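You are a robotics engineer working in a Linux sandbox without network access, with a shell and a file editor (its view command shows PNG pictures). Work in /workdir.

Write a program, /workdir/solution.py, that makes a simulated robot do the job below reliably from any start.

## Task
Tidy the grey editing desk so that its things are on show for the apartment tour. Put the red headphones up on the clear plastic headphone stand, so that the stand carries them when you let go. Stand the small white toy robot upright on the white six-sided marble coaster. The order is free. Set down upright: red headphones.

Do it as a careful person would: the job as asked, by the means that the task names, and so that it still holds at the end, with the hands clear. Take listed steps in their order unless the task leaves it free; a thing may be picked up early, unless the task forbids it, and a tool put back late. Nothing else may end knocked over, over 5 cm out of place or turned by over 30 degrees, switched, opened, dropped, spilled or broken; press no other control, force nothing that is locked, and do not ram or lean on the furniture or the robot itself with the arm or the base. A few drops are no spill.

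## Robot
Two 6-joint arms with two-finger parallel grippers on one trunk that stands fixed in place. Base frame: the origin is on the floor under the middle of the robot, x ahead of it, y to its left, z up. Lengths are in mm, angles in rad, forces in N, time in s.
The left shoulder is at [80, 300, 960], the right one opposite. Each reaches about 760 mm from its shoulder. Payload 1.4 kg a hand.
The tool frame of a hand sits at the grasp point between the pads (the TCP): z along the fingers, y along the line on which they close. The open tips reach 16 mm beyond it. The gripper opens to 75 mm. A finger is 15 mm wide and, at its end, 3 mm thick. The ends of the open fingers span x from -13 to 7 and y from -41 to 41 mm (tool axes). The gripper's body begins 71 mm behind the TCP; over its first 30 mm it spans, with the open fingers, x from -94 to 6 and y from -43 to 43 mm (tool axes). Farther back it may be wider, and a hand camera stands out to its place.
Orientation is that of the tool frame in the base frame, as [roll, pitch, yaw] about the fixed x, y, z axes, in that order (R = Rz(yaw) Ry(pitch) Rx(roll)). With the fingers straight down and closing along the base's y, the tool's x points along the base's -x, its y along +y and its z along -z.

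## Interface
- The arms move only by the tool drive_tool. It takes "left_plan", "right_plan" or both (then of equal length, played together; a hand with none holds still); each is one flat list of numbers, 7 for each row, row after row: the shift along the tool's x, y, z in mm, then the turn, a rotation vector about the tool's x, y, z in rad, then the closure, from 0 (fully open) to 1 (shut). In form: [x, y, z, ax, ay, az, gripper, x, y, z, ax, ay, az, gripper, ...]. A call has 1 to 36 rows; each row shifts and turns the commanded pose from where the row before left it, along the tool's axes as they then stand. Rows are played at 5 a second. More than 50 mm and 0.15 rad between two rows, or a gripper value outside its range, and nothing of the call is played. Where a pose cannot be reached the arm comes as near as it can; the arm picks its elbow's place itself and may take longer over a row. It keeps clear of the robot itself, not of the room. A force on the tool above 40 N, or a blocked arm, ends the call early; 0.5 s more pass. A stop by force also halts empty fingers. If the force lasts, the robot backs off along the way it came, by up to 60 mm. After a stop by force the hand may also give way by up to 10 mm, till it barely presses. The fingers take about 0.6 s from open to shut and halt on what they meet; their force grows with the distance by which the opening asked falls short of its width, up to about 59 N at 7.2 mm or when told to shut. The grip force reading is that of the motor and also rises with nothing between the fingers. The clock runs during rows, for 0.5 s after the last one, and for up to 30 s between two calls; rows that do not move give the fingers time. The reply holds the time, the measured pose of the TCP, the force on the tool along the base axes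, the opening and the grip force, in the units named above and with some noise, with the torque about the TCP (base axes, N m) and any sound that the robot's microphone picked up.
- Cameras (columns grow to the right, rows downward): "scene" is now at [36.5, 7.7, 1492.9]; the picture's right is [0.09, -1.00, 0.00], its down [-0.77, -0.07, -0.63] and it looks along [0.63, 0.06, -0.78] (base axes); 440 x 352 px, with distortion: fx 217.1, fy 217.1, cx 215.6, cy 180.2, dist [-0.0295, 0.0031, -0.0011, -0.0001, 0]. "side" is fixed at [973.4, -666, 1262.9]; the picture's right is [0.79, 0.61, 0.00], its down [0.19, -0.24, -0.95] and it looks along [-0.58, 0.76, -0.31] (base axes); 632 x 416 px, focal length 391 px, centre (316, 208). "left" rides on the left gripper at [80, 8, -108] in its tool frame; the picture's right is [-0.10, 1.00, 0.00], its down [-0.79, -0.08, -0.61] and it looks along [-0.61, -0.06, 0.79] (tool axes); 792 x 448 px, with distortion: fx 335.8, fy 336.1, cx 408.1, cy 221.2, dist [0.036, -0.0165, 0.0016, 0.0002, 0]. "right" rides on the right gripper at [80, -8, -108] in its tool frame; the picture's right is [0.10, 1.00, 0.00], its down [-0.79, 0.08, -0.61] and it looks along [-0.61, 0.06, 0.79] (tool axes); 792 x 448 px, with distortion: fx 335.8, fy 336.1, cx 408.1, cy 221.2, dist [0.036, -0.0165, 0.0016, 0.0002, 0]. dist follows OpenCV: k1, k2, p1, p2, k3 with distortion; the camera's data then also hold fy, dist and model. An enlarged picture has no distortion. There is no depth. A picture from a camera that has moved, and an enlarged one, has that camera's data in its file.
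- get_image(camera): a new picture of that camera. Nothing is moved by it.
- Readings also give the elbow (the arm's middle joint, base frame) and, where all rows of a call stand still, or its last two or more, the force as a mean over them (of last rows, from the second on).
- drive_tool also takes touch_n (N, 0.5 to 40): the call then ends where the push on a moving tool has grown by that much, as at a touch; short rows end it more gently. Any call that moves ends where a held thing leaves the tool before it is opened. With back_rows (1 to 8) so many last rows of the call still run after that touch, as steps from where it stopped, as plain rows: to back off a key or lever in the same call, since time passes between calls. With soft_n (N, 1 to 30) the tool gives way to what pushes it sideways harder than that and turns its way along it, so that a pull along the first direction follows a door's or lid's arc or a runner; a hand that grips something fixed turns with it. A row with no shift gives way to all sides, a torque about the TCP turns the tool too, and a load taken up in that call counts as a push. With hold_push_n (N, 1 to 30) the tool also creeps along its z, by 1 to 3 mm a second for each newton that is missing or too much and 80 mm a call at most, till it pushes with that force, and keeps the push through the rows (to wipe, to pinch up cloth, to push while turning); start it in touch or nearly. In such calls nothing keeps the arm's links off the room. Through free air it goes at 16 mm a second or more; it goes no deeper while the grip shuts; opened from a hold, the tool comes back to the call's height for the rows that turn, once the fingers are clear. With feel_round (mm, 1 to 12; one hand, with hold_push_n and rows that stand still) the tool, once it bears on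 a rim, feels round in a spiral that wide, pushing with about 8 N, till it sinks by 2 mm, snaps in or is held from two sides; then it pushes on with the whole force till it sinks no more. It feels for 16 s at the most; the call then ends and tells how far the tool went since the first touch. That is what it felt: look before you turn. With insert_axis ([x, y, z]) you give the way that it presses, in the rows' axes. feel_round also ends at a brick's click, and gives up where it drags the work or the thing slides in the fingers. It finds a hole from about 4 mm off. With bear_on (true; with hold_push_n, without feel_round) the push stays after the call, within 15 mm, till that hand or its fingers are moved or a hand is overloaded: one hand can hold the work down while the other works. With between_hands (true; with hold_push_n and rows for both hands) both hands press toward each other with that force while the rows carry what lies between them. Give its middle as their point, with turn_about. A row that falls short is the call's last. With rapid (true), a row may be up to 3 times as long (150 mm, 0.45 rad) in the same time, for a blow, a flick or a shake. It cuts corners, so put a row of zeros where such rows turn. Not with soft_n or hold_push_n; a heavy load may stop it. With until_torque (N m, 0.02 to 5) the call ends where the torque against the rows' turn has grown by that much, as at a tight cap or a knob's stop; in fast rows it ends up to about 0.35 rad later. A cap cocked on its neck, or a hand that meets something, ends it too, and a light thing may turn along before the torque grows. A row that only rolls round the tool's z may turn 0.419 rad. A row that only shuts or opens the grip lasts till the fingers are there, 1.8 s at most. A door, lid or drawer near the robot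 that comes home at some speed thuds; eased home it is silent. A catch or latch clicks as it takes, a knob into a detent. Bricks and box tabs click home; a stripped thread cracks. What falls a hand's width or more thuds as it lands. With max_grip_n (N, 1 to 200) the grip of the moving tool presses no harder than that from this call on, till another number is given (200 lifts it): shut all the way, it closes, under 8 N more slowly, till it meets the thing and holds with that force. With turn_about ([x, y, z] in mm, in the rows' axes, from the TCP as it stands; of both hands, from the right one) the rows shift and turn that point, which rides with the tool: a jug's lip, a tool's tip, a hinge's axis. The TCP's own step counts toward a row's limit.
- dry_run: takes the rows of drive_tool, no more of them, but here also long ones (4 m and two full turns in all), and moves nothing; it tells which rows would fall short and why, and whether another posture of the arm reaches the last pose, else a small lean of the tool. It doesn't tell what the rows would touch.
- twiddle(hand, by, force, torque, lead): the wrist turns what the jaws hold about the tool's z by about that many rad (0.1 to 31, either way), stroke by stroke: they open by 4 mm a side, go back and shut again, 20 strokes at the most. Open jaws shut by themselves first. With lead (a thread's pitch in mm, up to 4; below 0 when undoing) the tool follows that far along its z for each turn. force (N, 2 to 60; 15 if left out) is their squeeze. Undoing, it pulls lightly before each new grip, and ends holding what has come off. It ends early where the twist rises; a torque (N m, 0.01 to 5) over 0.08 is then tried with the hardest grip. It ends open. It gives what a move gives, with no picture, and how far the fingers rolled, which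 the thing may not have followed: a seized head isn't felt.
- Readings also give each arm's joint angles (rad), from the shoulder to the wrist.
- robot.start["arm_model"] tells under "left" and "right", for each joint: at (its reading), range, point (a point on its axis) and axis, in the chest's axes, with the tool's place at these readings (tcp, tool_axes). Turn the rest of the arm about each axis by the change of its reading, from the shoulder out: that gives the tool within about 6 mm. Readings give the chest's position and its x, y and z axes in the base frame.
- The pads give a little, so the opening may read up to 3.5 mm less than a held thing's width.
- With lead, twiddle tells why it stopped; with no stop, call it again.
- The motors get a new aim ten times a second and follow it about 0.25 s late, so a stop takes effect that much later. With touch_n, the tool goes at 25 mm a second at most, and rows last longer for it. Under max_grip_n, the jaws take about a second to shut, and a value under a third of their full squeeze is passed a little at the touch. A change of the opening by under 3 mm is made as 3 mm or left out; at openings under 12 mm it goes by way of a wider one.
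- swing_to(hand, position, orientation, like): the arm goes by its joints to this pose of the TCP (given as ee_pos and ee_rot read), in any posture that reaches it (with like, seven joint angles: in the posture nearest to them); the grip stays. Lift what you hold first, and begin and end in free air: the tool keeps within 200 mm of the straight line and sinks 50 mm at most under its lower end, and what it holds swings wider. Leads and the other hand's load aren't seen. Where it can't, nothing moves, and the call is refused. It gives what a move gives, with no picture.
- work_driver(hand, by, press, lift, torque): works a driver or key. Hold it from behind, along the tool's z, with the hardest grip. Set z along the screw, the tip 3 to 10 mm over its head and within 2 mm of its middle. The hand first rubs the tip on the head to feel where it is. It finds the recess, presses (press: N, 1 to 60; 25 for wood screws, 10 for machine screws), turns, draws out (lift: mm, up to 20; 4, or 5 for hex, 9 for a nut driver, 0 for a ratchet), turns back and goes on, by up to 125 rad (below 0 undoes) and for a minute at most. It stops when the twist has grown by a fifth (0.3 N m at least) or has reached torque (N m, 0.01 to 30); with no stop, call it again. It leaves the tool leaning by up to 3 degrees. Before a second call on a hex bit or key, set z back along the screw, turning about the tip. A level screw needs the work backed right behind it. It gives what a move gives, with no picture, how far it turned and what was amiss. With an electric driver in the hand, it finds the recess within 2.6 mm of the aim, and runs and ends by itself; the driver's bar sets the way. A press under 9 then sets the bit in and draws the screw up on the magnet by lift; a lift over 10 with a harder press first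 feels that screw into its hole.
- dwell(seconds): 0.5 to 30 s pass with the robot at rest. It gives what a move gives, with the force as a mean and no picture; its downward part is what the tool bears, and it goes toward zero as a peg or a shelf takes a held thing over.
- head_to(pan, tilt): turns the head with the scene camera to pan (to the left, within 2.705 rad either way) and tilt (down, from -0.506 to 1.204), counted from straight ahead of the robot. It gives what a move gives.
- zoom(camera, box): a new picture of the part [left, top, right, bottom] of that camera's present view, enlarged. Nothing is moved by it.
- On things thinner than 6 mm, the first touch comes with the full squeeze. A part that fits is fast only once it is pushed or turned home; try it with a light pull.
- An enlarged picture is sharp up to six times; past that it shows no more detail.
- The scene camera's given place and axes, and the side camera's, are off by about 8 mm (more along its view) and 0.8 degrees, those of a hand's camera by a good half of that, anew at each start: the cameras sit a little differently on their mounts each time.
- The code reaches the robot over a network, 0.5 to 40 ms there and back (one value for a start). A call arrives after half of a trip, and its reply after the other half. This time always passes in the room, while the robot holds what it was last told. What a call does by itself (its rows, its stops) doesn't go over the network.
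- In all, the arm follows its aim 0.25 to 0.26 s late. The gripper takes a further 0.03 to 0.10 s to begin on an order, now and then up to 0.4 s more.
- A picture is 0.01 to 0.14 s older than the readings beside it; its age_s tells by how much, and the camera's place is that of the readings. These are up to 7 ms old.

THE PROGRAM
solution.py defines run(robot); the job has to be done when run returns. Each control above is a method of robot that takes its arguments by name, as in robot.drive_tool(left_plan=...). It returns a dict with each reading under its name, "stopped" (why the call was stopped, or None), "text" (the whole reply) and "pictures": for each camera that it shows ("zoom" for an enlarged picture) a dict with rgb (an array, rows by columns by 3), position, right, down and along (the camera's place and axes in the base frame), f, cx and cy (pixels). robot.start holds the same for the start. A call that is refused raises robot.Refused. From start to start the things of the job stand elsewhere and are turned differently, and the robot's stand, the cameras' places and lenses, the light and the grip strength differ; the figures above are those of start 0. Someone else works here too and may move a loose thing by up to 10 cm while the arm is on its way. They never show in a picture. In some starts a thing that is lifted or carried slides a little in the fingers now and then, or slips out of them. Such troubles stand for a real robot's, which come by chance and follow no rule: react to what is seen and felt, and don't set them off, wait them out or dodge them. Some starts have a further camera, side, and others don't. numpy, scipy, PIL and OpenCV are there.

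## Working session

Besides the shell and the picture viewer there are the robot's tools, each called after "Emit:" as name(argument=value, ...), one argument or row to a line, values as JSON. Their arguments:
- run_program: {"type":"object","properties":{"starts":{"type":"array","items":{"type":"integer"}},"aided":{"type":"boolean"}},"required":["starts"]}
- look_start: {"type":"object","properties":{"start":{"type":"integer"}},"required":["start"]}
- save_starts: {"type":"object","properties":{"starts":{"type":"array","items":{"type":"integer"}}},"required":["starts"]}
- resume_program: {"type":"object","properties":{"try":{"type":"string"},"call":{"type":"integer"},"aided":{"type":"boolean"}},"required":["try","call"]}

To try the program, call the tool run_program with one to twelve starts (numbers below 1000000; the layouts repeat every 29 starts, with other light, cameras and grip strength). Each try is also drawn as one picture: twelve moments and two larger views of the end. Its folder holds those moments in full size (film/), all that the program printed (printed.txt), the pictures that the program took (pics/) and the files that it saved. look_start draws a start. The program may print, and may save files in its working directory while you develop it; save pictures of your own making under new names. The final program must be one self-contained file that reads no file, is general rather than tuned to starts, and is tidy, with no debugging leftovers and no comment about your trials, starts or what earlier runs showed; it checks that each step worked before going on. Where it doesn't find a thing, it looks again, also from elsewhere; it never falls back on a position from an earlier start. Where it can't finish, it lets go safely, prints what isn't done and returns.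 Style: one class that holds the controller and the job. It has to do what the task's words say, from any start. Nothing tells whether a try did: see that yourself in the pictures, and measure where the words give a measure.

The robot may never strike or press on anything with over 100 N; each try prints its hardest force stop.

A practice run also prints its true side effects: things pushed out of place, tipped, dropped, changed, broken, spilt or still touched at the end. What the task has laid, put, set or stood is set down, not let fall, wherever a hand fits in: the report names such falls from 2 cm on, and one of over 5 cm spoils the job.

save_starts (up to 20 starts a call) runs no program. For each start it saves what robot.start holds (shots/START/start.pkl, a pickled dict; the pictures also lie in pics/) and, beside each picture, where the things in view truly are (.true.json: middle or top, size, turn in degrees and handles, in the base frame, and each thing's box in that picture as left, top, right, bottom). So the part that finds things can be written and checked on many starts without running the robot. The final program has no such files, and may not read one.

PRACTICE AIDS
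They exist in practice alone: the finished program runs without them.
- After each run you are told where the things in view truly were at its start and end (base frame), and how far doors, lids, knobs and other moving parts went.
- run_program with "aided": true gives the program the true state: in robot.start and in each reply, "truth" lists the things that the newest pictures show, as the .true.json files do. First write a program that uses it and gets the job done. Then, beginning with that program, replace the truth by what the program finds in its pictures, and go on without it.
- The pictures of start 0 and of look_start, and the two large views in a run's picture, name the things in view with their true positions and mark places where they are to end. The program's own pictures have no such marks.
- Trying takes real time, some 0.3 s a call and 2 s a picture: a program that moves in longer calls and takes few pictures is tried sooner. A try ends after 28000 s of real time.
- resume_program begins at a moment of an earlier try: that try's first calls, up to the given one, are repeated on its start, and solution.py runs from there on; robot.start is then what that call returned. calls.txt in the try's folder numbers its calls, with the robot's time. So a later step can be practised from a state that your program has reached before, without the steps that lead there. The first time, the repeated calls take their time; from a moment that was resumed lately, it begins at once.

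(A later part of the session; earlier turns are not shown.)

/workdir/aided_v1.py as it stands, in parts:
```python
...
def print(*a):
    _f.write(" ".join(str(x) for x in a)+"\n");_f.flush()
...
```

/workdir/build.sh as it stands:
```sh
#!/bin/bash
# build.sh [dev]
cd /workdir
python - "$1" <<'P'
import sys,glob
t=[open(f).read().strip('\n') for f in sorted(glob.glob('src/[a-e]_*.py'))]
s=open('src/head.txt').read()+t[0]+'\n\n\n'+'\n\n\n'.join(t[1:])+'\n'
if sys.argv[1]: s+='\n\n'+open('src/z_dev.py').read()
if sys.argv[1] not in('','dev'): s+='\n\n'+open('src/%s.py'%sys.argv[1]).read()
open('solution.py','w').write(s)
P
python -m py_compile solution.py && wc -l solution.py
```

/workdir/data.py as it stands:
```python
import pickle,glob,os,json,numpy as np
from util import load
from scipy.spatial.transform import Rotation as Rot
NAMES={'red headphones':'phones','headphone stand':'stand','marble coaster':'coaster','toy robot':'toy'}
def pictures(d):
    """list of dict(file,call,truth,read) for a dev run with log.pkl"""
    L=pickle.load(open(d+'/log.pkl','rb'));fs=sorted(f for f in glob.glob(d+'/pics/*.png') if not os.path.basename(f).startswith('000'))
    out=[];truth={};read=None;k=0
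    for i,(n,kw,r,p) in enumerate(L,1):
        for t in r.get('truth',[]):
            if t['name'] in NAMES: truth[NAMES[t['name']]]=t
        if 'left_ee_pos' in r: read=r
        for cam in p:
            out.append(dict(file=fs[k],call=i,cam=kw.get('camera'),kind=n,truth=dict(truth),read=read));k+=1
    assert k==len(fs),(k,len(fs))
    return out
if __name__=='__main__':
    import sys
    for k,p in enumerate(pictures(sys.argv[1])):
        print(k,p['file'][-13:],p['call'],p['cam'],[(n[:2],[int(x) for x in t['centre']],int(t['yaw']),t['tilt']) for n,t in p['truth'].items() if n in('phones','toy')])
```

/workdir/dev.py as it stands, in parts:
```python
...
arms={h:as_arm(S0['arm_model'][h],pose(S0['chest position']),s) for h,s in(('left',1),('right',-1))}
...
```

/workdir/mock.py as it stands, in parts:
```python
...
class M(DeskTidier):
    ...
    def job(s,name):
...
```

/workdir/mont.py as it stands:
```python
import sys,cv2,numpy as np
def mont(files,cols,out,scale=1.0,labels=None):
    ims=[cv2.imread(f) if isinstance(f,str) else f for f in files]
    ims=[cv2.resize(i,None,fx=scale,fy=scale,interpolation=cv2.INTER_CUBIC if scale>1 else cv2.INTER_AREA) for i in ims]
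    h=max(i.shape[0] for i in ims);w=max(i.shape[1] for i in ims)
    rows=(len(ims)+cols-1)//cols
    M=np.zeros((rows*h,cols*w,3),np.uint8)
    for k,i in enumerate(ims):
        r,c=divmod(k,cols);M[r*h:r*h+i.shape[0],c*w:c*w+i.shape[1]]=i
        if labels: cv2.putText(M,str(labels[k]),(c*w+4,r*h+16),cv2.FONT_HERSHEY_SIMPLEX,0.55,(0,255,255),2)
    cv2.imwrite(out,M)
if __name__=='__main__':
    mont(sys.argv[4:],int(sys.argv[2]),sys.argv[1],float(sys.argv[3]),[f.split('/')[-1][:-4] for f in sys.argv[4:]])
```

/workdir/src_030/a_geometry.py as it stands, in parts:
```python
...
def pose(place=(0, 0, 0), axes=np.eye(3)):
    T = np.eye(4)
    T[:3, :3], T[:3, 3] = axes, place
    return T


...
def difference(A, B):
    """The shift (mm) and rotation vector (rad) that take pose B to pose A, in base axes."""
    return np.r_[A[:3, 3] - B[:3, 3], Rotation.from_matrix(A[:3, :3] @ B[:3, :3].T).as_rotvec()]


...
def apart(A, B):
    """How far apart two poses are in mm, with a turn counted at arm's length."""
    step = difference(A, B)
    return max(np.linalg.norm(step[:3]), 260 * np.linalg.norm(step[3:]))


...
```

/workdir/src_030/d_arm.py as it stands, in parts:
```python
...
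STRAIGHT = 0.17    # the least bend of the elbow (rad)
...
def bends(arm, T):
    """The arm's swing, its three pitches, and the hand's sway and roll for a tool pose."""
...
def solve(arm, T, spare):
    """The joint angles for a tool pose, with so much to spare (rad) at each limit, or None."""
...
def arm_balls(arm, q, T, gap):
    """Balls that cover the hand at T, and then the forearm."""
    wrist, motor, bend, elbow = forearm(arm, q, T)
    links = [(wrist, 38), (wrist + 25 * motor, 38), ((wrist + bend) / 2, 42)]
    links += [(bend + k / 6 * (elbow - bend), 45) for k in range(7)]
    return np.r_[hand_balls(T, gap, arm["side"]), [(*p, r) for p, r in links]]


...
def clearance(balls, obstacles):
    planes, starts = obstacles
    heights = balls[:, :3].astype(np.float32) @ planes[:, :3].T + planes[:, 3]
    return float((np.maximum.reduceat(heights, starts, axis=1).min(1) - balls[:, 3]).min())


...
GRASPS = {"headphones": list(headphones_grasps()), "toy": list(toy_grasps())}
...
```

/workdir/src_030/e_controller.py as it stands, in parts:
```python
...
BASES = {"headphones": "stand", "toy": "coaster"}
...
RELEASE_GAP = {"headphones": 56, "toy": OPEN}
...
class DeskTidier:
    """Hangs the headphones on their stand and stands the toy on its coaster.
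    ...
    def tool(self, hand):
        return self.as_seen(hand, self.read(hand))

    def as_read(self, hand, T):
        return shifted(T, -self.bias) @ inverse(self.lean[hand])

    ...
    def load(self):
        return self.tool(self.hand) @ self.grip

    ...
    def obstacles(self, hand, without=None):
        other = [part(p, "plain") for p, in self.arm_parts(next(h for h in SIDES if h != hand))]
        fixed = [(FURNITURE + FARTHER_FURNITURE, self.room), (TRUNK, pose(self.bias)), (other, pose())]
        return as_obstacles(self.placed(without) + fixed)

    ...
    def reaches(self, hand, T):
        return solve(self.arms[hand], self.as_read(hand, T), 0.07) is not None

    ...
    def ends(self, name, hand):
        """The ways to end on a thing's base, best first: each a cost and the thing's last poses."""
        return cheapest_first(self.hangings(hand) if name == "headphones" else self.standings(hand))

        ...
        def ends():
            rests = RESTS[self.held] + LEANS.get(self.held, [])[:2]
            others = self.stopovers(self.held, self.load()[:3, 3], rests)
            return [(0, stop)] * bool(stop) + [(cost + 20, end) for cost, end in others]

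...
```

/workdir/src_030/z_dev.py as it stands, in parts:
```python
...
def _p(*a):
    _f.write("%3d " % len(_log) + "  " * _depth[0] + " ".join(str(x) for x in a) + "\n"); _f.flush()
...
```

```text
truly, at the start (base frame, mm): red headphones middle [460.0, -7.0, 794.0], turned 45.0 degrees; headphone stand middle [797.0, -272.0, 880.0], turned -171.0 degrees; toy robot middle [709.0, 136.0, 917.0], turned -93.0 degrees; marble coaster middle [640.0, -185.0, 765.0], turned 124.0 degrees; wide video plug middle [378.0, 397.0, 764.0], turned 144.0 degrees; video cable middle [426.0, 398.0, 763.0]; power adapter middle [507.0, 313.0, 771.0], turned 125.0 degrees; wide video plug middle [308.0, 380.0, 764.0], turned -148.0 degrees; left monitor middle [392.0, 544.0, 935.0], turned -26.0 degrees; memory stick middle [244.0, 495.0, 864.0], turned -41.0 degrees; charging cable middle [616.0, 270.0, 763.0]; left monitor screen middle [383.0, 528.0, 1080.0], turned to -0.0 degrees (shut -2.0, open 18.0); left desk drawer middle [139.0, 376.0, 683.0], slid to 0.0 (shut 0.0, open 300.0); right desk drawer middle [595.0, -80.0, 683.0], slid to 0.0 (shut 0.0, open 180.0); left white drawer middle [228.0, 601.0, 792.0], slid to 0.0 (shut 0.0, open 180.0); card reader middle [228.0, 621.0, 868.0], turned -57.0 degrees
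truly, at the end (base frame, mm): red headphones middle [794.0, -269.0, 904.0], turned 86.0 degrees; headphone stand middle [797.0, -272.0, 880.0], turned -171.0 degrees; toy robot middle [626.0, -170.0, 819.0], turned -140.0 degrees; marble coaster middle [640.0, -185.0, 765.0], turned 124.0 degrees; memory stick middle [244.0, 495.0, 864.0], turned -41.0 degrees; wide video plug middle [308.0, 380.0, 764.0], turned -148.0 degrees; left monitor screen middle [383.0, 528.0, 1080.0], turned to -0.0 degrees (shut -2.0, open 18.0); wide video plug middle [378.0, 397.0, 764.0], turned 144.0 degrees; left monitor middle [392.0, 544.0, 935.0], turned -26.0 degrees; video cable middle [426.0, 398.0, 763.0]; power adapter middle [507.0, 313.0, 771.0], turned 125.0 degrees; card reader middle [228.0, 621.0, 868.0], turned -57.0 degrees; left white drawer middle [228.0, 601.0, 792.0], slid to 0.0 (shut 0.0, open 180.0); left desk drawer middle [139.0, 376.0, 683.0], slid to 0.0 (shut 0.0, open 300.0); charging cable middle [616.0, 270.0, 763.0]; right desk drawer middle [595.0, -80.0, 683.0], slid to 0.0 (shut 0.0, open 180.0)
truly, parts that move: left monitor screen turns from -2 (shut) to 18 (open) degrees: -0 at the start, -0 to -0 on the way, -0 at the end; left desk drawer slides from 0 (shut) to 300 (open) mm: 0 at the start, 0 to 0 on the way, 0 at the end; right desk drawer slides from 0 (shut) to 180 (open) mm: 0 at the start, 0 to 0 on the way, 0 at the end; left white drawer slides from 0 (shut) to 180 (open) mm: 0 at the start, 0 to 0 on the way, 0 at the end; left monitor power button slides from 0 (shut) to 2 (open) mm: -0 at the start, -0 to -0 on the way, -0 at the end; right monitor power button slides from 0 (shut) to 2 (open) mm: -0 at the start, -0 to -0 on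 the way, -0 at the end; printer print button slides from 0 (shut) to 2 (open) mm: -0 at the start, -0 to -0 on the way, -0 at the end; printer power button slides from 0 (shut) to 2 (open) mm: -0 at the start, -0 to -0 on the way, -0 at the end
Done: the headphones on the stand.
Done: the toy on the coaster.

start 133742: the program ran to its end; ended at 97 s after 103 calls; force stops 0; side effects: none; picture: runs/031_start133742/film.png
truly, at the start (base frame, mm): red headphones middle [460.0, 63.0, 794.0], turned 45.0 degrees; headphone stand middle [720.0, -284.0, 880.0], turned 45.0 degrees; toy robot middle [709.0, 207.0, 917.0], turned -93.0 degrees; marble coaster middle [676.0, -27.0, 765.0], turned 159.0 degrees; video cable middle [426.0, 469.0, 763.0]; wide video plug middle [308.0, 451.0, 764.0], turned -148.0 degrees; memory stick middle [244.0, 565.0, 864.0], turned -41.0 degrees; left monitor middle [392.0, 615.0, 935.0], turned -26.0 degrees; left monitor screen middle [383.0, 599.0, 1080.0], turned to -0.0 degrees (shut -2.0, open 18.0); left desk drawer middle [139.0, 447.0, 683.0], slid to 0.0 (shut 0.0, open 300.0); right monitor middle [779.0, 228.0, 935.0], turned -66.0 degrees; right desk drawer middle [595.0, -9.0, 683.0], slid to 0.0 (shut 0.0, open 180.0); left white drawer middle [228.0, 672.0, 792.0], slid to 0.0 (shut 0.0, open 180.0); right monitor screen middle [762.0, 221.0, 1080.0], turned to -0.0 degrees (shut -2.0, open 18.0); card reader middle [228.0, 692.0, 868.0], turned -57.0 degrees; plug adapter middle [157.0, 666.0, 863.0], turned -20.0 degrees
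truly, at the end (base frame, mm): red headphones middle [721.0, -283.0, 905.0], turned 83.0 degrees; headphone stand middle [720.0, -284.0, 880.0], turned 45.0 degrees; toy robot middle [674.0, -22.0, 819.0], turned -119.0 degrees; marble coaster middle [676.0, -27.0, 765.0], turned 159.0 degrees; wide video plug middle [308.0, 451.0, 764.0], turned -148.0 degrees; memory stick middle [244.0, 565.0, 864.0], turned -41.0 degrees; left monitor screen middle [383.0, 599.0, 1080.0], turned to -0.0 degrees (shut -2.0, open 18.0); left monitor middle [392.0, 615.0, 935.0], turned -26.0 degrees; charging cable middle [616.0, 341.0, 763.0]; left desk drawer middle [139.0, 447.0, 683.0], slid to 0.0 (shut 0.0, open 300.0); card reader middle [228.0, 692.0, 868.0], turned -57.0 degrees; left white drawer middle [228.0, 672.0, 792.0], slid to 0.0 (shut 0.0, open 180.0)
truly, parts that move: left monitor screen turns from -2 (shut) to 18 (open) degrees: -0 at the start, -0 to -0 on the way, -0 at the end; left desk drawer slides from 0 (shut) to 300 (open) mm: 0 at the start, 0 to 0 on the way, 0 at the end; right desk drawer slides from 0 (shut) to 180 (open) mm: 0 at the start, 0 to 0 on the way, 0 at the end; left white drawer slides from 0 (shut) to 180 (open) mm: 0 at the start, 0 to 0 on the way, 0 at the end; right monitor screen turns from -2 (shut) to 18 (open) degrees: -0 at the start, -0.1 to -0 on the way, -0.1 at the end; left monitor power button slides from 0 (shut) to 2 (open) mm: -0 at the start, -0 to -0 on the way, -0 at the end; right white drawer slides from 0 (shut) to 180 (open) mm: 0 at the start, 0 to 0 on the way, 0 at the end; right monitor power button slides from 0 (shut) to 2 (open) mm: -0 at the start, -0 to -0 on the way, -0 at the end
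Setback with the headphones: the headphones can't be put there with this grip.
Done: the headphones on the stand.
Done: the toy on the coaster.

start 408913: the program ran to its end; ended at 100 s after 99 calls; force stops 0; side effects: none; picture: runs/031_start408913/film.png
truly, at the start (base frame, mm): red headphones middle [425.0, 28.0, 794.0], turned 45.0 degrees; headphone stand middle [711.0, -250.0, 880.0], turned 104.0 degrees; toy robot middle [674.0, 172.0, 917.0], turned -93.0 degrees; marble coaster middle [624.0, -105.0, 765.0], turned 52.0 degrees; wide video plug middle [273.0, 416.0, 764.0], turned -148.0 degrees; left monitor middle [356.0, 580.0, 935.0], turned -26.0 degrees; memory stick middle [208.0, 530.0, 864.0], turned -41.0 degrees; left monitor screen middle [347.0, 563.0, 1080.0], turned to -0.0 degrees (shut -2.0, open 18.0); right desk drawer middle [560.0, -45.0, 683.0], slid to 0.0 (shut 0.0, open 180.0); right monitor middle [744.0, 192.0, 935.0], turned -66.0 degrees; right monitor screen middle [726.0, 186.0, 1080.0], turned to -0.0 degrees (shut -2.0, open 18.0); left white drawer middle [192.0, 637.0, 792.0], slid to 0.0 (shut 0.0, open 180.0); printer power button middle [794.0, -391.0, 777.0], slid to -0.0 (shut 0.0, open 2.0); right white drawer middle [759.0, 70.0, 792.0], slid to 0.0 (shut 0.0, open 180.0)
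truly, at the end (base frame, mm): red headphones middle [712.0, -248.0, 905.0], turned 80.0 degrees; headphone stand middle [711.0, -250.0, 880.0], turned 104.0 degrees; toy robot middle [628.0, -102.0, 819.0], turned -132.0 degrees; marble coaster middle [624.0, -105.0, 765.0], turned 52.0 degrees; wide video plug middle [273.0, 416.0, 764.0], turned -148.0 degrees; left monitor screen middle [347.0, 563.0, 1080.0], turned to -0.0 degrees (shut -2.0, open 18.0); memory stick middle [208.0, 530.0, 864.0], turned -41.0 degrees; left monitor middle [356.0, 580.0, 935.0], turned -26.0 degrees; charging cable middle [580.0, 306.0, 763.0]; left white drawer middle [192.0, 637.0, 792.0], slid to 0.0 (shut 0.0, open 180.0); right monitor screen middle [726.0, 186.0, 1080.0], turned to -0.1 degrees (shut -2.0, open 18.0); right desk drawer middle [560.0, -45.0, 683.0], slid to 0.0 (shut 0.0, open 180.0); right monitor middle [744.0, 192.0, 935.0], turned -66.0 degrees
truly, parts that move: left monitor screen turns from -2 (shut) to 18 (open) degrees: -0 at the start, -0 to -0 on the way, -0 at the end; right desk drawer slides from 0 (shut) to 180 (open) mm: 0 at the start, 0 to 0 on the way, 0 at the end; right monitor screen turns from -2 (shut) to 18 (open) degrees: -0 at the start, -0.1 to -0 on the way, -0.1 at the end; left white drawer slides from 0 (shut) to 180 (open) mm: 0 at the start, 0 to 0 on the way, 0 at the end; printer power button slides from 0 (shut) to 2 (open) mm: -0 at the start, -0 to -0 on the way, -0 at the end; right white drawer slides from 0 (shut) to 180 (open) mm: 0 at the start, 0 to 0 on the way, 0 at the end; left monitor power button slides from 0 (shut) to 2 (open) mm: -0 at the start, -0 to -0 on the way, -0 at the end; right monitor power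 button slides from 0 (shut) to 2 (open) mm: -0 at the start, -0 to -0 on the way, -0 at the end
Done: the headphones on the stand.
Done: the toy on the coaster.

start 650321: the program ran to its end; ended at 97 s after 103 calls; force stops 0; side effects: none; picture: runs/031_start650321/film.png
truly, at the start (base frame, mm): red headphones middle [460.0, -7.0, 794.0], turned 45.0 degrees; headphone stand middle [809.0, -249.0, 880.0], turned -12.0 degrees; toy robot middle [709.0, 136.0, 917.0], turned -93.0 degrees; marble coaster middle [582.0, -177.0, 765.0], turned -23.0 degrees; wide video plug middle [308.0, 380.0, 764.0], turned -148.0 degrees; left monitor middle [392.0, 544.0, 935.0], turned -26.0 degrees; charging cable middle [616.0, 270.0, 763.0]; left monitor screen middle [383.0, 528.0, 1080.0], turned to -0.0 degrees (shut -2.0, open 18.0); left desk drawer middle [139.0, 376.0, 683.0], slid to 0.0 (shut 0.0, open 300.0); right desk drawer middle [595.0, -80.0, 683.0], slid to 0.0 (shut 0.0, open 180.0); left white drawer middle [228.0, 601.0, 792.0], slid to 0.0 (shut 0.0, open 180.0); card reader middle [228.0, 621.0, 868.0], turned -57.0 degrees; plug adapter middle [157.0, 595.0, 863.0], turned -20.0 degrees; right monitor middle [779.0, 157.0, 935.0], turned -66.0 degrees; right monitor screen middle [762.0, 150.0, 1080.0], turned to -0.0 degrees (shut -2.0, open 18.0)
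truly, at the end (base frame, mm): red headphones middle [807.0, -250.0, 904.0], turned 88.0 degrees; headphone stand middle [809.0, -249.0, 880.0], turned -12.0 degrees; toy robot middle [586.0, -178.0, 819.0], turned -141.0 degrees; marble coaster middle [582.0, -177.0, 765.0], turned -23.0 degrees; wide video plug middle [308.0, 380.0, 764.0], turned -148.0 degrees; memory stick middle [244.0, 495.0, 864.0], turned -41.0 degrees; left monitor screen middle [383.0, 528.0, 1080.0], turned to -0.0 degrees (shut -2.0, open 18.0); left monitor middle [392.0, 544.0, 935.0], turned -26.0 degrees; card reader middle [228.0, 621.0, 868.0], turned -57.0 degrees; left white drawer middle [228.0, 601.0, 792.0], slid to 0.0 (shut 0.0, open 180.0); left desk drawer middle [139.0, 376.0, 683.0], slid to 0.0 (shut 0.0, open 300.0); charging cable middle [616.0, 270.0, 763.0]; right desk drawer middle [595.0, -80.0, 683.0], slid to 0.0 (shut 0.0, open 180.0)
truly, parts that move: left monitor screen turns from -2 (shut) to 18 (open) degrees: -0 at the start, -0 to -0 on the way, -0 at the end; left desk drawer slides from 0 (shut) to 300 (open) mm: 0 at the start, 0 to 0 on the way, 0 at the end; right desk drawer slides from 0 (shut) to 180 (open) mm: 0 at the start, 0 to 0 on the way, 0 at the end; left white drawer slides from 0 (shut) to 180 (open) mm: 0 at the start, 0 to 0 on the way, 0 at the end; right monitor screen turns from -2 (shut) to 18 (open) degrees: -0 at the start, -0.1 to -0 on the way, -0.1 at the end; left monitor power button slides from 0 (shut) to 2 (open) mm: -0 at the start, -0 to -0 on the way, -0 at the end; right white drawer slides from 0 (shut) to 180 (open) mm: 0 at the start, 0 to 0 on the way, 0 at the end; right monitor power button slides from 0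 (shut) to 2 (open) mm: -0 at the start, -0 to -0 on the way, -0 at the end
Done: the headphones on the stand.
Done: the toy on the coaster.

start 987001: the program ran to its end; ended at 99 s after 103 calls; force stops 0; side effects: none; picture: runs/031_start987001/film.png
truly, at the start (base frame, mm): red headphones middle [460.0, 63.0, 794.0], turned 45.0 degrees; headphone stand middle [733.0, -235.0, 880.0], turned 45.0 degrees; toy robot middle [709.0, 207.0, 917.0], turned -93.0 degrees; marble coaster middle [652.0, -95.0, 765.0], turned -134.0 degrees; video cable middle [426.0, 469.0, 763.0]; wide video plug middle [308.0, 451.0, 764.0], turned -148.0 degrees; memory stick middle [244.0, 565.0, 864.0], turned -41.0 degrees; left monitor middle [392.0, 615.0, 935.0], turned -26.0 degrees; left monitor screen middle [383.0, 599.0, 1080.0], turned to -0.0 degrees (shut -2.0, open 18.0); left desk drawer middle [139.0, 447.0, 683.0], slid to 0.0 (shut 0.0, open 300.0); right monitor middle [779.0, 228.0, 935.0], turned -66.0 degrees; right desk drawer middle [595.0, -9.0, 683.0], slid to 0.0 (shut 0.0, open 180.0); left white drawer middle [228.0, 672.0, 792.0], slid to 0.0 (shut 0.0, open 180.0); right monitor screen middle [762.0, 221.0, 1080.0], turned to -0.0 degrees (shut -2.0, open 18.0); card reader middle [228.0, 692.0, 868.0], turned -57.0 degrees; printer print button middle [805.0, -380.0, 777.0], slid to -0.0 (shut 0.0, open 2.0)
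truly, at the end (base frame, mm): red headphones middle [732.0, -234.0, 906.0], turned 92.0 degrees; headphone stand middle [733.0, -235.0, 880.0], turned 45.0 degrees; toy robot middle [653.0, -94.0, 819.0], turned -132.0 degrees; marble coaster middle [652.0, -95.0, 765.0], turned -134.0 degrees; wide video plug middle [308.0, 451.0, 764.0], turned -148.0 degrees; video cable middle [426.0, 469.0, 763.0]; memory stick middle [244.0, 565.0, 864.0], turned -41.0 degrees; left monitor screen middle [383.0, 599.0, 1080.0], turned to -0.0 degrees (shut -2.0, open 18.0); left monitor middle [392.0, 615.0, 935.0], turned -26.0 degrees; charging cable middle [616.0, 341.0, 763.0]; left desk drawer middle [139.0, 447.0, 683.0], slid to 0.0 (shut 0.0, open 300.0); left white drawer middle [228.0, 672.0, 792.0], slid to 0.0 (shut 0.0, open 180.0)
truly, parts that move: left monitor screen turns from -2 (shut) to 18 (open) degrees: -0 at the start, -0 to -0 on the way, -0 at the end; left desk drawer slides from 0 (shut) to 300 (open) mm: 0 at the start, 0 to 0 on the way, 0 at the end; right desk drawer slides from 0 (shut) to 180 (open) mm: 0 at the start, 0 to 0 on the way, 0 at the end; left white drawer slides from 0 (shut) to 180 (open) mm: 0 at the start, 0 to 0 on the way, 0 at the end; right monitor screen turns from -2 (shut) to 18 (open) degrees: -0 at the start, -0.1 to -0 on the way, -0.1 at the end; printer print button slides from 0 (shut) to 2 (open) mm: -0 at the start, -0 to -0 on the way, -0 at the end; printer power button slides from 0 (shut) to 2 (open) mm: -0 at the start, -0 to -0 on the way, -0 at the end; left monitor power button slides from 0 (shut) to 2 (open) mm: -0 at the start, -0 to -0 on the way, -0 at the end
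Done: the headphones on the stand.
Done: the toy on the coaster.
```

View /workdir/runs/031_start425/film.png

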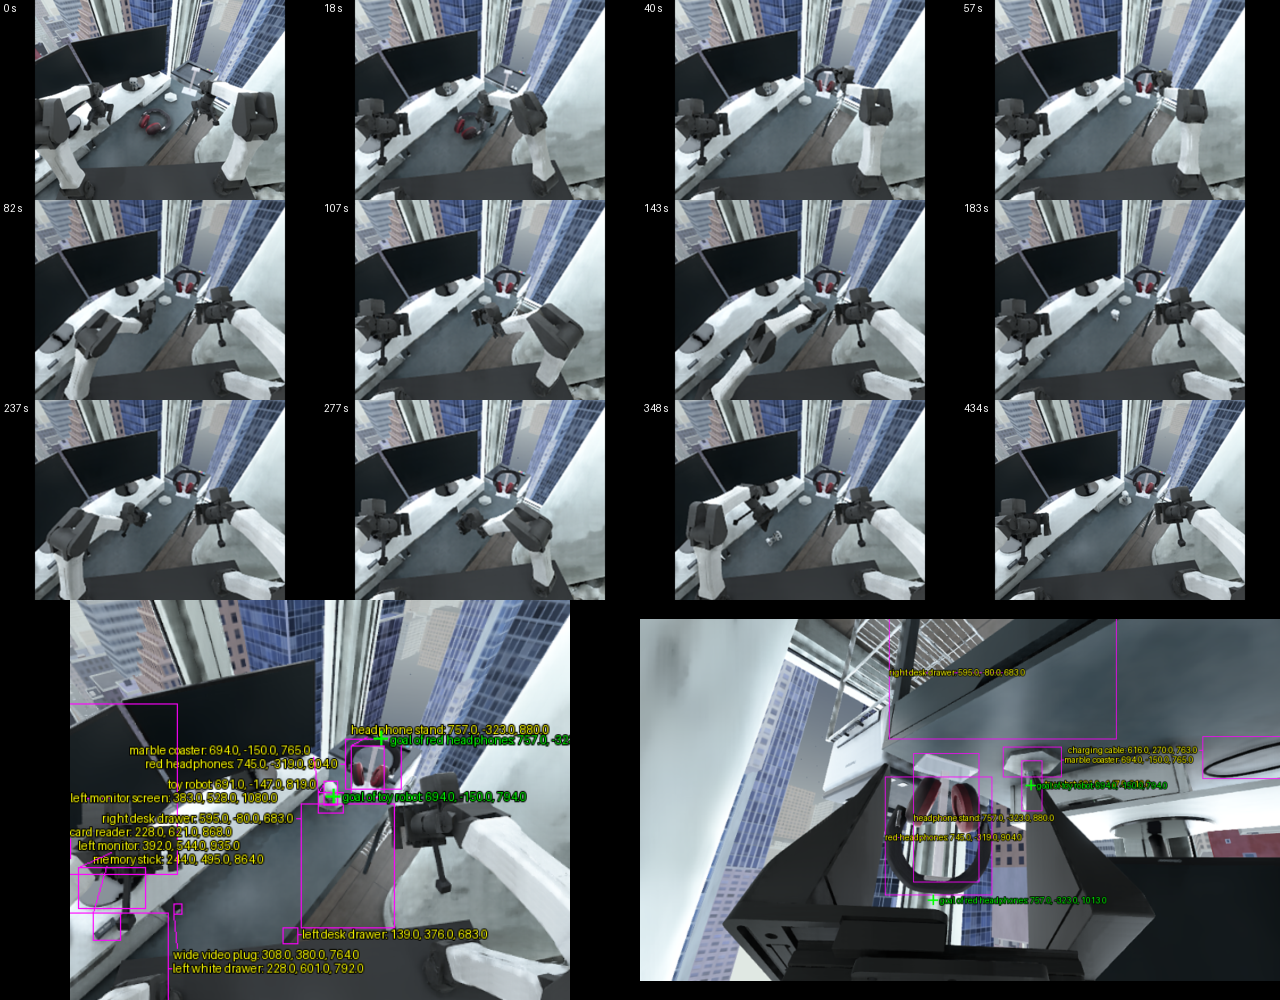

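```bash
cd /workdir && ls runs/031_start425; head -3 runs/031_start425/calls.txt | cut -c1-200; awk '{printf "%s ", $0; if (NR%1==0) printf "\n"}' runs/031_start425/calls.txt | sed -n 58,130p | cut -c1-40 | paste - - - - | cut -c1-200; python - <<'P'
from mock import *
for n in (19,23):
    m=M(n)
    for name in BASES:
        try:m.job(name)
        except RuntimeError as e:m.out+=' !! %s'%e
        print(n,name[:3],m.out)
P
```

```text
calls.txt
film
film.png
pics
printed.txt
solution.py
1 2.4 s drive_tool
2 4.7 s drive_tool
3 5.8 s head_to
58 54.8 s drive_tool 	59 54.8 s zoom 	60 56.8 s drive_tool 	61 58.7 s drive_tool 
62 62.3 s drive_tool 	63 62.3 s zoom 	64 62.4 s zoom 	65 62.4 s zoom 
66 62.5 s zoom 	67 62.7 s zoom 	68 62.8 s zoom 	69 62.8 s zoom 
70 62.9 s zoom 	71 66.6 s drive_tool 	72 66.6 s zoom 	73 66.7 s get_image 
74 69.6 s drive_tool 	75 69.6 s get_image 	76 71.2 s drive_tool 	77 71.2 s get_image 
78 73.1 s drive_tool 	79 75.4 s drive_tool 	80 76.7 s drive_tool 	81 78.4 s drive_tool 
82 78.4 s zoom 	83 78.4 s get_image 	84 82.3 s drive_tool 	85 82.3 s zoom 
86 82.4 s get_image 	87 82.8 s zoom 	88 82.8 s get_image 	89 85.3 s drive_tool 
90 85.3 s zoom 	91 85.3 s get_image 	92 87.6 s drive_tool 	93 87.6 s zoom 
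94 87.7 s get_image 	95 89.2 s drive_tool 	96 89.3 s zoom 	97 89.3 s get_image 
98 90.3 s drive_tool 	99 91.0 s drive_tool 	100 91.8 s drive_tool 	101 92.5 s drive_tool 
102 93.8 s drive_tool 	103 95.4 s drive_tool 	104 97.5 s drive_tool 	105 101.3 s drive_tool 
106 101.3 s zoom 	107 101.3 s zoom 	108 101.4 s zoom 	109 101.5 s zoom 
110 104.5 s drive_tool 	111 104.5 s zoom 	112 104.6 s get_image 	113 107.3 s drive_tool 
114 107.3 s get_image 	115 109.0 s drive_tool 	116 109.8 s drive_tool 	117 109.8 s get_image 
118 111.5 s drive_tool 	119 112.3 s drive_tool 	120 115.0 s drive_tool 	121 116.3 s drive_tool 
122 117.3 s drive_tool 	123 117.3 s zoom 	124 117.3 s get_image 	125 118.0 s zoom 
126 118.1 s get_image 	127 120.0 s drive_tool 	128 122.0 s drive_tool 	129 125.0 s drive_tool 
130 125.0 s zoom 			
19 hea  right g3 0.3s | 222/222 0.0s cost 2.0 az 1 off 0 tilt 0 yaw 86>86 lift 28 | 486/486 0.1s top 933 | 365/365 0.0s
19 toy  left g0 STOP 4.8s | 308/308 0.0s down839 cost 0.9 az -30 off 147 tilt 0 | 122/122 0.0s top 848 | 434/434 0.0s right g0 0.3s | 310/310 0.0s cost 0.2 az 20 off 0 tilt 0 | 226/226 0.0s top 858 | 328/328 0.0s
23 hea  right g0 0.2s | 262/262 0.0s cost 2.5 az -1 off 0 tilt 0 yaw 88>88 lift 28 | 488/488 0.1s top 933 | 318/316 0.2s
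23 toy  left g0 0.1s | 271/271 0.0s down839 cost 0.5 az -30 off 0 tilt 0 | 150/150 0.0s top 858 | 440/440 0.0s
```

```bash
cd /workdir && cat > src/why.py <<'P'
_be = DeskTidier.best_end
def best_end(self, name, hand, grasp, opening, ends, obstacles):
    r = _be(self, name, hand, grasp, opening, ends, obstacles)
    if self.held:
        _p("best_end", name, hand, "cost %.1f" % r[0], "opening %.1f" % opening)
        if r[1] is None:
            pickle.dump(({k: v for k, v in self.__dict__.items() if k not in ("robot", "reading")}, {k: v for k, v in self.reading.items() if k != "pictures"}, name, hand, grasp, opening), open("why%d.pkl" % len(_log), "wb"))
    return r
DeskTidier.best_end = best_end
P
./build.sh why
```

```text
1510 solution.py
```

Emit:
run_program(
  starts=[425,429,133742],
  aided=true,
)

```text
start 425: the program ran to its end; ended at 244 s after 233 calls; force stops 0; side effects: none; picture: runs/032_start425/film.png
truly, at the start (base frame, mm): red headphones middle [460.0, -7.0, 794.0], turned 45.0 degrees; headphone stand middle [757.0, -323.0, 880.0], turned 64.0 degrees; toy robot middle [709.0, 136.0, 917.0], turned -93.0 degrees; marble coaster middle [694.0, -150.0, 765.0], turned 177.0 degrees; wide video plug middle [308.0, 380.0, 764.0], turned -148.0 degrees; left monitor middle [392.0, 544.0, 935.0], turned -26.0 degrees; memory stick middle [244.0, 495.0, 864.0], turned -41.0 degrees; charging cable middle [616.0, 270.0, 763.0]; left monitor screen middle [383.0, 528.0, 1080.0], turned to -0.0 degrees (shut -2.0, open 18.0); left desk drawer middle [139.0, 376.0, 683.0], slid to 0.0 (shut 0.0, open 300.0); left white drawer middle [228.0, 601.0, 792.0], slid to 0.0 (shut 0.0, open 180.0); right desk drawer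 middle [595.0, -80.0, 683.0], slid to 0.0 (shut 0.0, open 180.0); card reader middle [228.0, 621.0, 868.0], turned -57.0 degrees; plug adapter middle [157.0, 595.0, 863.0], turned -20.0 degrees; right monitor middle [779.0, 157.0, 935.0], turned -66.0 degrees; right monitor screen middle [762.0, 150.0, 1080.0], turned to -0.0 degrees (shut -2.0, open 18.0)
truly, at the end (base frame, mm): red headphones middle [753.0, -321.0, 905.0], turned 71.0 degrees; headphone stand middle [757.0, -323.0, 880.0], turned 64.0 degrees; toy robot middle [700.0, -152.0, 819.0], turned -72.0 degrees; marble coaster middle [694.0, -150.0, 765.0], turned 177.0 degrees; memory stick middle [244.0, 495.0, 864.0], turned -41.0 degrees; wide video plug middle [308.0, 380.0, 764.0], turned -148.0 degrees; left monitor screen middle [383.0, 528.0, 1080.0], turned to -0.0 degrees (shut -2.0, open 18.0); left monitor middle [392.0, 544.0, 935.0], turned -26.0 degrees; card reader middle [228.0, 621.0, 868.0], turned -57.0 degrees; left white drawer middle [228.0, 601.0, 792.0], slid to 0.0 (shut 0.0, open 180.0); left desk drawer middle [139.0, 376.0, 683.0], slid to 0.0 (shut 0.0, open 300.0); charging cable middle [616.0, 270.0, 763.0]; right desk drawer middle [595.0, -80.0, 683.0], slid to 0.0 (shut 0.0, open 180.0)
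truly, parts that move: left monitor screen turns from -2 (shut) to 18 (open) degrees: -0 at the start, -0 to -0 on the way, -0 at the end; left desk drawer slides from 0 (shut) to 300 (open) mm: 0 at the start, 0 to 0 on the way, 0 at the end; left white drawer slides from 0 (shut) to 180 (open) mm: 0 at the start, 0 to 0 on the way, 0 at the end; right desk drawer slides from 0 (shut) to 180 (open) mm: 0 at the start, 0 to 0 on the way, 0 at the end; right monitor screen turns from -2 (shut) to 18 (open) degrees: -0 at the start, -0.1 to -0 on the way, -0.1 at the end; left monitor power button slides from 0 (shut) to 2 (open) mm: -0 at the start, -0 to -0 on the way, -0 at the end; right white drawer slides from 0 (shut) to 180 (open) mm: 0 at the start, 0 to 0 on the way, 0 at the end; right monitor power button slides from 0 (shut) to 2 (open) mm: -0 at the start, -0 to -0 on the way, -0 at the end
Setback with the toy: the toy can't be put there with this grip.
Setback with the toy: the left hand has met something.
Setback with the toy: the toy must have been moved.
Done: the headphones on the stand.
Done: the toy on the coaster.
calls 233 cpu 56

start 429: the program ran to its end; ended at 106 s after 110 calls; force stops 0; side effects: none; picture: runs/032_start429/film.png
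truly, at the start (base frame, mm): red headphones middle [460.0, 63.0, 794.0], turned 45.0 degrees; headphone stand middle [720.0, -284.0, 880.0], turned 45.0 degrees; toy robot middle [709.0, 207.0, 917.0], turned -93.0 degrees; marble coaster middle [676.0, -27.0, 765.0], turned 159.0 degrees; video cable middle [426.0, 469.0, 763.0]; wide video plug middle [308.0, 451.0, 764.0], turned -148.0 degrees; memory stick middle [244.0, 565.0, 864.0], turned -41.0 degrees; left monitor middle [392.0, 615.0, 935.0], turned -26.0 degrees; left monitor screen middle [383.0, 599.0, 1080.0], turned to -0.0 degrees (shut -2.0, open 18.0); left desk drawer middle [139.0, 447.0, 683.0], slid to 0.0 (shut 0.0, open 300.0); right monitor middle [779.0, 228.0, 935.0], turned -66.0 degrees; right desk drawer middle [595.0, -9.0, 683.0], slid to 0.0 (shut 0.0, open 180.0); right monitor screen middle [762.0, 221.0, 1080.0], turned to -0.0 degrees (shut -2.0, open 18.0); left white drawer middle [228.0, 672.0, 792.0], slid to 0.0 (shut 0.0, open 180.0); card reader middle [228.0, 692.0, 868.0], turned -57.0 degrees; plug adapter middle [157.0, 666.0, 863.0], turned -20.0 degrees
truly, at the end (base frame, mm): red headphones middle [718.0, -283.0, 905.0], turned 59.0 degrees; headphone stand middle [720.0, -284.0, 880.0], turned 45.0 degrees; toy robot middle [680.0, -26.0, 819.0], turned -120.0 degrees; marble coaster middle [676.0, -27.0, 765.0], turned 159.0 degrees; wide video plug middle [308.0, 451.0, 764.0], turned -148.0 degrees; memory stick middle [244.0, 565.0, 864.0], turned -41.0 degrees; left monitor screen middle [383.0, 599.0, 1080.0], turned to -0.0 degrees (shut -2.0, open 18.0); left monitor middle [392.0, 615.0, 935.0], turned -26.0 degrees; charging cable middle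 [616.0, 341.0, 763.0]; left desk drawer middle [139.0, 447.0, 683.0], slid to 0.0 (shut 0.0, open 300.0); card reader middle [228.0, 692.0, 868.0], turned -57.0 degrees; left white drawer middle [228.0, 672.0, 792.0], slid to 0.0 (shut 0.0, open 180.0)
truly, parts that move: left monitor screen turns from -2 (shut) to 18 (open) degrees: -0 at the start, -0 to -0 on the way, -0 at the end; left desk drawer slides from 0 (shut) to 300 (open) mm: 0 at the start, 0 to 0 on the way, 0 at the end; right desk drawer slides from 0 (shut) to 180 (open) mm: 0 at the start, 0 to 0 on the way, 0 at the end; right monitor screen turns from -2 (shut) to 18 (open) degrees: -0 at the start, -0.1 to -0 on the way, -0.1 at the end; left white drawer slides from 0 (shut) to 180 (open) mm: 0 at the start, 0 to 0 on the way, 0 at the end; left monitor power button slides from 0 (shut) to 2 (open) mm: -0 at the start, -0 to -0 on the way, -0 at the end; right white drawer slides from 0 (shut) to 180 (open) mm: 0 at the start, 0 to 0 on the way, 0 at the end; right monitor power button slides from 0 (shut) to 2 (open) mm: -0 at the start, -0 to -0 on the way, -0 at the end
Setback with the headphones: the headphones can't be put there with this grip.
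Done: the headphones on the stand.
Done: the toy on the coaster.
calls 110 cpu 23

start 133742: the program ran to its end; ended at 354 s after 286 calls; force stops 0; side effects: none; picture: runs/032_start133742/film.png
truly, at the start (base frame, mm): red headphones middle [460.0, 63.0, 794.0], turned 45.0 degrees; headphone stand middle [720.0, -284.0, 880.0], turned 45.0 degrees; toy robot middle [709.0, 207.0, 917.0], turned -93.0 degrees; marble coaster middle [676.0, -27.0, 765.0], turned 159.0 degrees; video cable middle [426.0, 469.0, 763.0]; wide video plug middle [308.0, 451.0, 764.0], turned -148.0 degrees; memory stick middle [244.0, 565.0, 864.0], turned -41.0 degrees; left monitor middle [392.0, 615.0, 935.0], turned -26.0 degrees; left monitor screen middle [383.0, 599.0, 1080.0], turned to -0.0 degrees (shut -2.0, open 18.0); left desk drawer middle [139.0, 447.0, 683.0], slid to 0.0 (shut 0.0, open 300.0); right monitor middle [779.0, 228.0, 935.0], turned -66.0 degrees; right desk drawer middle [595.0, -9.0, 683.0], slid to 0.0 (shut 0.0, open 180.0); left white drawer middle [228.0, 672.0, 792.0], slid to 0.0 (shut 0.0, open 180.0); right monitor screen middle [762.0, 221.0, 1080.0], turned to -0.0 degrees (shut -2.0, open 18.0); card reader middle [228.0, 692.0, 868.0], turned -57.0 degrees; plug adapter middle [157.0, 666.0, 863.0], turned -20.0 degrees
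truly, at the end (base frame, mm): red headphones middle [720.0, -285.0, 905.0], turned 58.0 degrees; headphone stand middle [720.0, -284.0, 880.0], turned 45.0 degrees; toy robot middle [682.0, -35.0, 819.0], turned 61.0 degrees; marble coaster middle [676.0, -27.0, 765.0], turned 159.0 degrees; wide video plug middle [308.0, 451.0, 764.0], turned -148.0 degrees; memory stick middle [244.0, 565.0, 864.0], turned -41.0 degrees; left monitor screen middle [383.0, 599.0, 1080.0], turned to -0.0 degrees (shut -2.0, open 18.0); left monitor middle [392.0, 615.0, 935.0], turned -26.0 degrees; charging cable middle [616.0, 341.0, 763.0]; left desk drawer middle [139.0, 447.0, 683.0], slid to 0.0 (shut 0.0, open 300.0); card reader middle [228.0, 692.0, 868.0], turned -57.0 degrees; left white drawer middle [228.0, 672.0, 792.0], slid to 0.0 (shut 0.0, open 180.0)
truly, parts that move: left monitor screen turns from -2 (shut) to 18 (open) degrees: -0 at the start, -0 to -0 on the way, -0 at the end; left desk drawer slides from 0 (shut) to 300 (open) mm: 0 at the start, 0 to 0 on the way, 0 at the end; right desk drawer slides from 0 (shut) to 180 (open) mm: 0 at the start, 0 to 0 on the way, 0 at the end; left white drawer slides from 0 (shut) to 180 (open) mm: 0 at the start, 0 to 0 on the way, 0 at the end; right monitor screen turns from -2 (shut) to 18 (open) degrees: -0 at the start, -0.1 to -0 on the way, -0.1 at the end; left monitor power button slides from 0 (shut) to 2 (open) mm: -0 at the start, -0 to -0 on the way, -0 at the end; right white drawer slides from 0 (shut) to 180 (open) mm: 0 at the start, 0 to 0 on the way, 0 at the end; right monitor power button slides from 0 (shut) to 2 (open) mm: -0 at the start, -0 to -0 on the way, -0 at the end
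Setback with the headphones: the headphones can't be put there with this grip.
Setback with the headphones: the load slipped out of the fingers.
Setback with the headphones: the load slipped out of the fingers.
Setback with the toy: the load slipped out of the fingers.
Setback with the toy: the load slipped out of the fingers.
Done: the headphones on the stand.
Done: the toy on the coaster.
calls 286 cpu 108
```

```bash
cd /workdir && ls runs/032_start*/why*; cat > why.py <<'P'
from dev import *
import sys,collections
for f in sys.argv[1:]:
    d,rd,name,hand,grasp,opening=pickle.load(open(f,'rb'))
    m=DeskTidier.__new__(DeskTidier);m.__dict__.update(d);m.reading=rd
    ob=m.obstacles(hand);c=collections.Counter()
    G=min(GRASPS[name],key=lambda g:apart(g[1],grasp));print(f,name,hand,'grasp vs nominal',np.round(difference(grasp,G[1])*[1,1,1,57,57,57],1),'lean',np.degrees(Rotation.from_matrix(m.lean[hand][:3,:3]).as_rotvec()).round(1),'bias',m.bias.round(1))
    print('  base',m.things[BASES[name]][:3,3].round(),'load',m.load()[:3,3].round(),'tool',m.tool(hand)[:3,3].round())
    for cost,poses in m.ends(name,hand)[:400]:
        tools=[T@grasp for T in (poses[-1],*poses[:-1])];tools.append(tools[0]@pose(-75*Z))
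        gaps=[RELEASE_GAP[name]]+[opening]*len(poses[1:])+[RELEASE_GAP[name]]
        k=''
        for T,g in zip(tools,gaps):
            if not m.reaches(hand,T):
                arm=m.arms[hand];b=bends(arm,m.as_read(hand,T));q=arm['at']+arm['senses']*(b-arm['bends'])
                k+='E' if b[2]<STRAIGHT+.11 else 'W' if abs(b[4])>1.23 else str(int(np.argmin(np.minimum(q-arm['range'][0],arm['range'][1]-q))))
            else:
                balls=arm_balls(m.arms[hand],solve(m.arms[hand],m.as_read(hand,T),0),T,g)
                k+='.' if min(clearance(balls[:6],ob)+6,clearance(balls[6:],ob))>=6 else 'c'
        c[k]+=1
    print('  ',c.most_common(8))
P
python why.py runs/032_start*/why*.pkl; grep -n -E "XX|-> (left|right) g|best_end" runs/032_start425/dev.txt | cut -c1-130
```

```text
runs/032_start133742/why28.pkl
runs/032_start425/why78.pkl
runs/032_start429/why30.pkl
runs/032_start133742/why28.pkl headphones right grasp vs nominal [ 7.4  0.7  0.4 -0.8  7.4 -2.6] lean [-0.3 -2.4 -0.3] bias [-10.1  -2.6   1.8]
  base [ 704. -297.  880.] load [450.  42. 817.] tool [449. -55. 806.]
   [('...cc.', 19), ('cccccc', 7), ('...c..', 5), ('.c.cc.', 2), ('.ccccc', 2), ('.c.ccc', 1), ('.c.c..', 1), ('.c.c.c', 1)]
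runs/032_start425/why78.pkl toy left grasp vs nominal [ 0.5 -0.3 -1.3  1.   1.  -1. ] lean [-0.2  0.5  0.7] bias [-2.2  6.   6.6]
  base [ 696. -141.  766.] load [558.  -3. 862.] tool [554.  -3. 889.]
   [('EEE', 335), ('EE.', 57), ('EEc', 8)]
runs/032_start429/why30.pkl headphones right grasp vs nominal [7.8 0.8 3.1 0.3 8.6 7. ] lean [-0.1 -2.6 -0.3] bias [ 6.1 20.2  2. ]
  base [ 727. -267.  880.] load [471.  73. 814.] tool [470. -26. 811.]
   [('...cc.', 10), ('cccccc', 8), ('c..cc.', 7), ('...c..', 4), ('cc.cc.', 3), ('.c.c.c', 3), ('cc.ccc', 2), ('.c.ccc', 1)]
26: 12 -> right g3 stop None
60: 28   best_end headphones right cost 3.9 opening 30.9
171: 64 -> left g4 stop None
202: 78   best_end toy left cost inf opening 52.9
203: 78 XX carry the toy can't be put there with this grip
212: 80   best_end toy left cost 11.8 opening 52.9
244: 96   XX lower the left hand has met something
245: 96 XX set_down the left hand has met something
255:101     best_end toy left cost 28.2 opening 52.0
303:130 -> left g14 stop [363.2 106.3 779. ] yaw -149 tilt 86.0
321:137 XX pick the toy must have been moved
343:142 -> left g3 stop [463.1   8.2 779. ] yaw 59 tilt 86.0
373:158     best_end toy left cost 21.7 opening 52.9
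377:161     best_end toy left cost 9.6 opening 52.9
419:184 -> right g0 stop None
450:198   best_end toy right cost 0.1 opening 52.5
```

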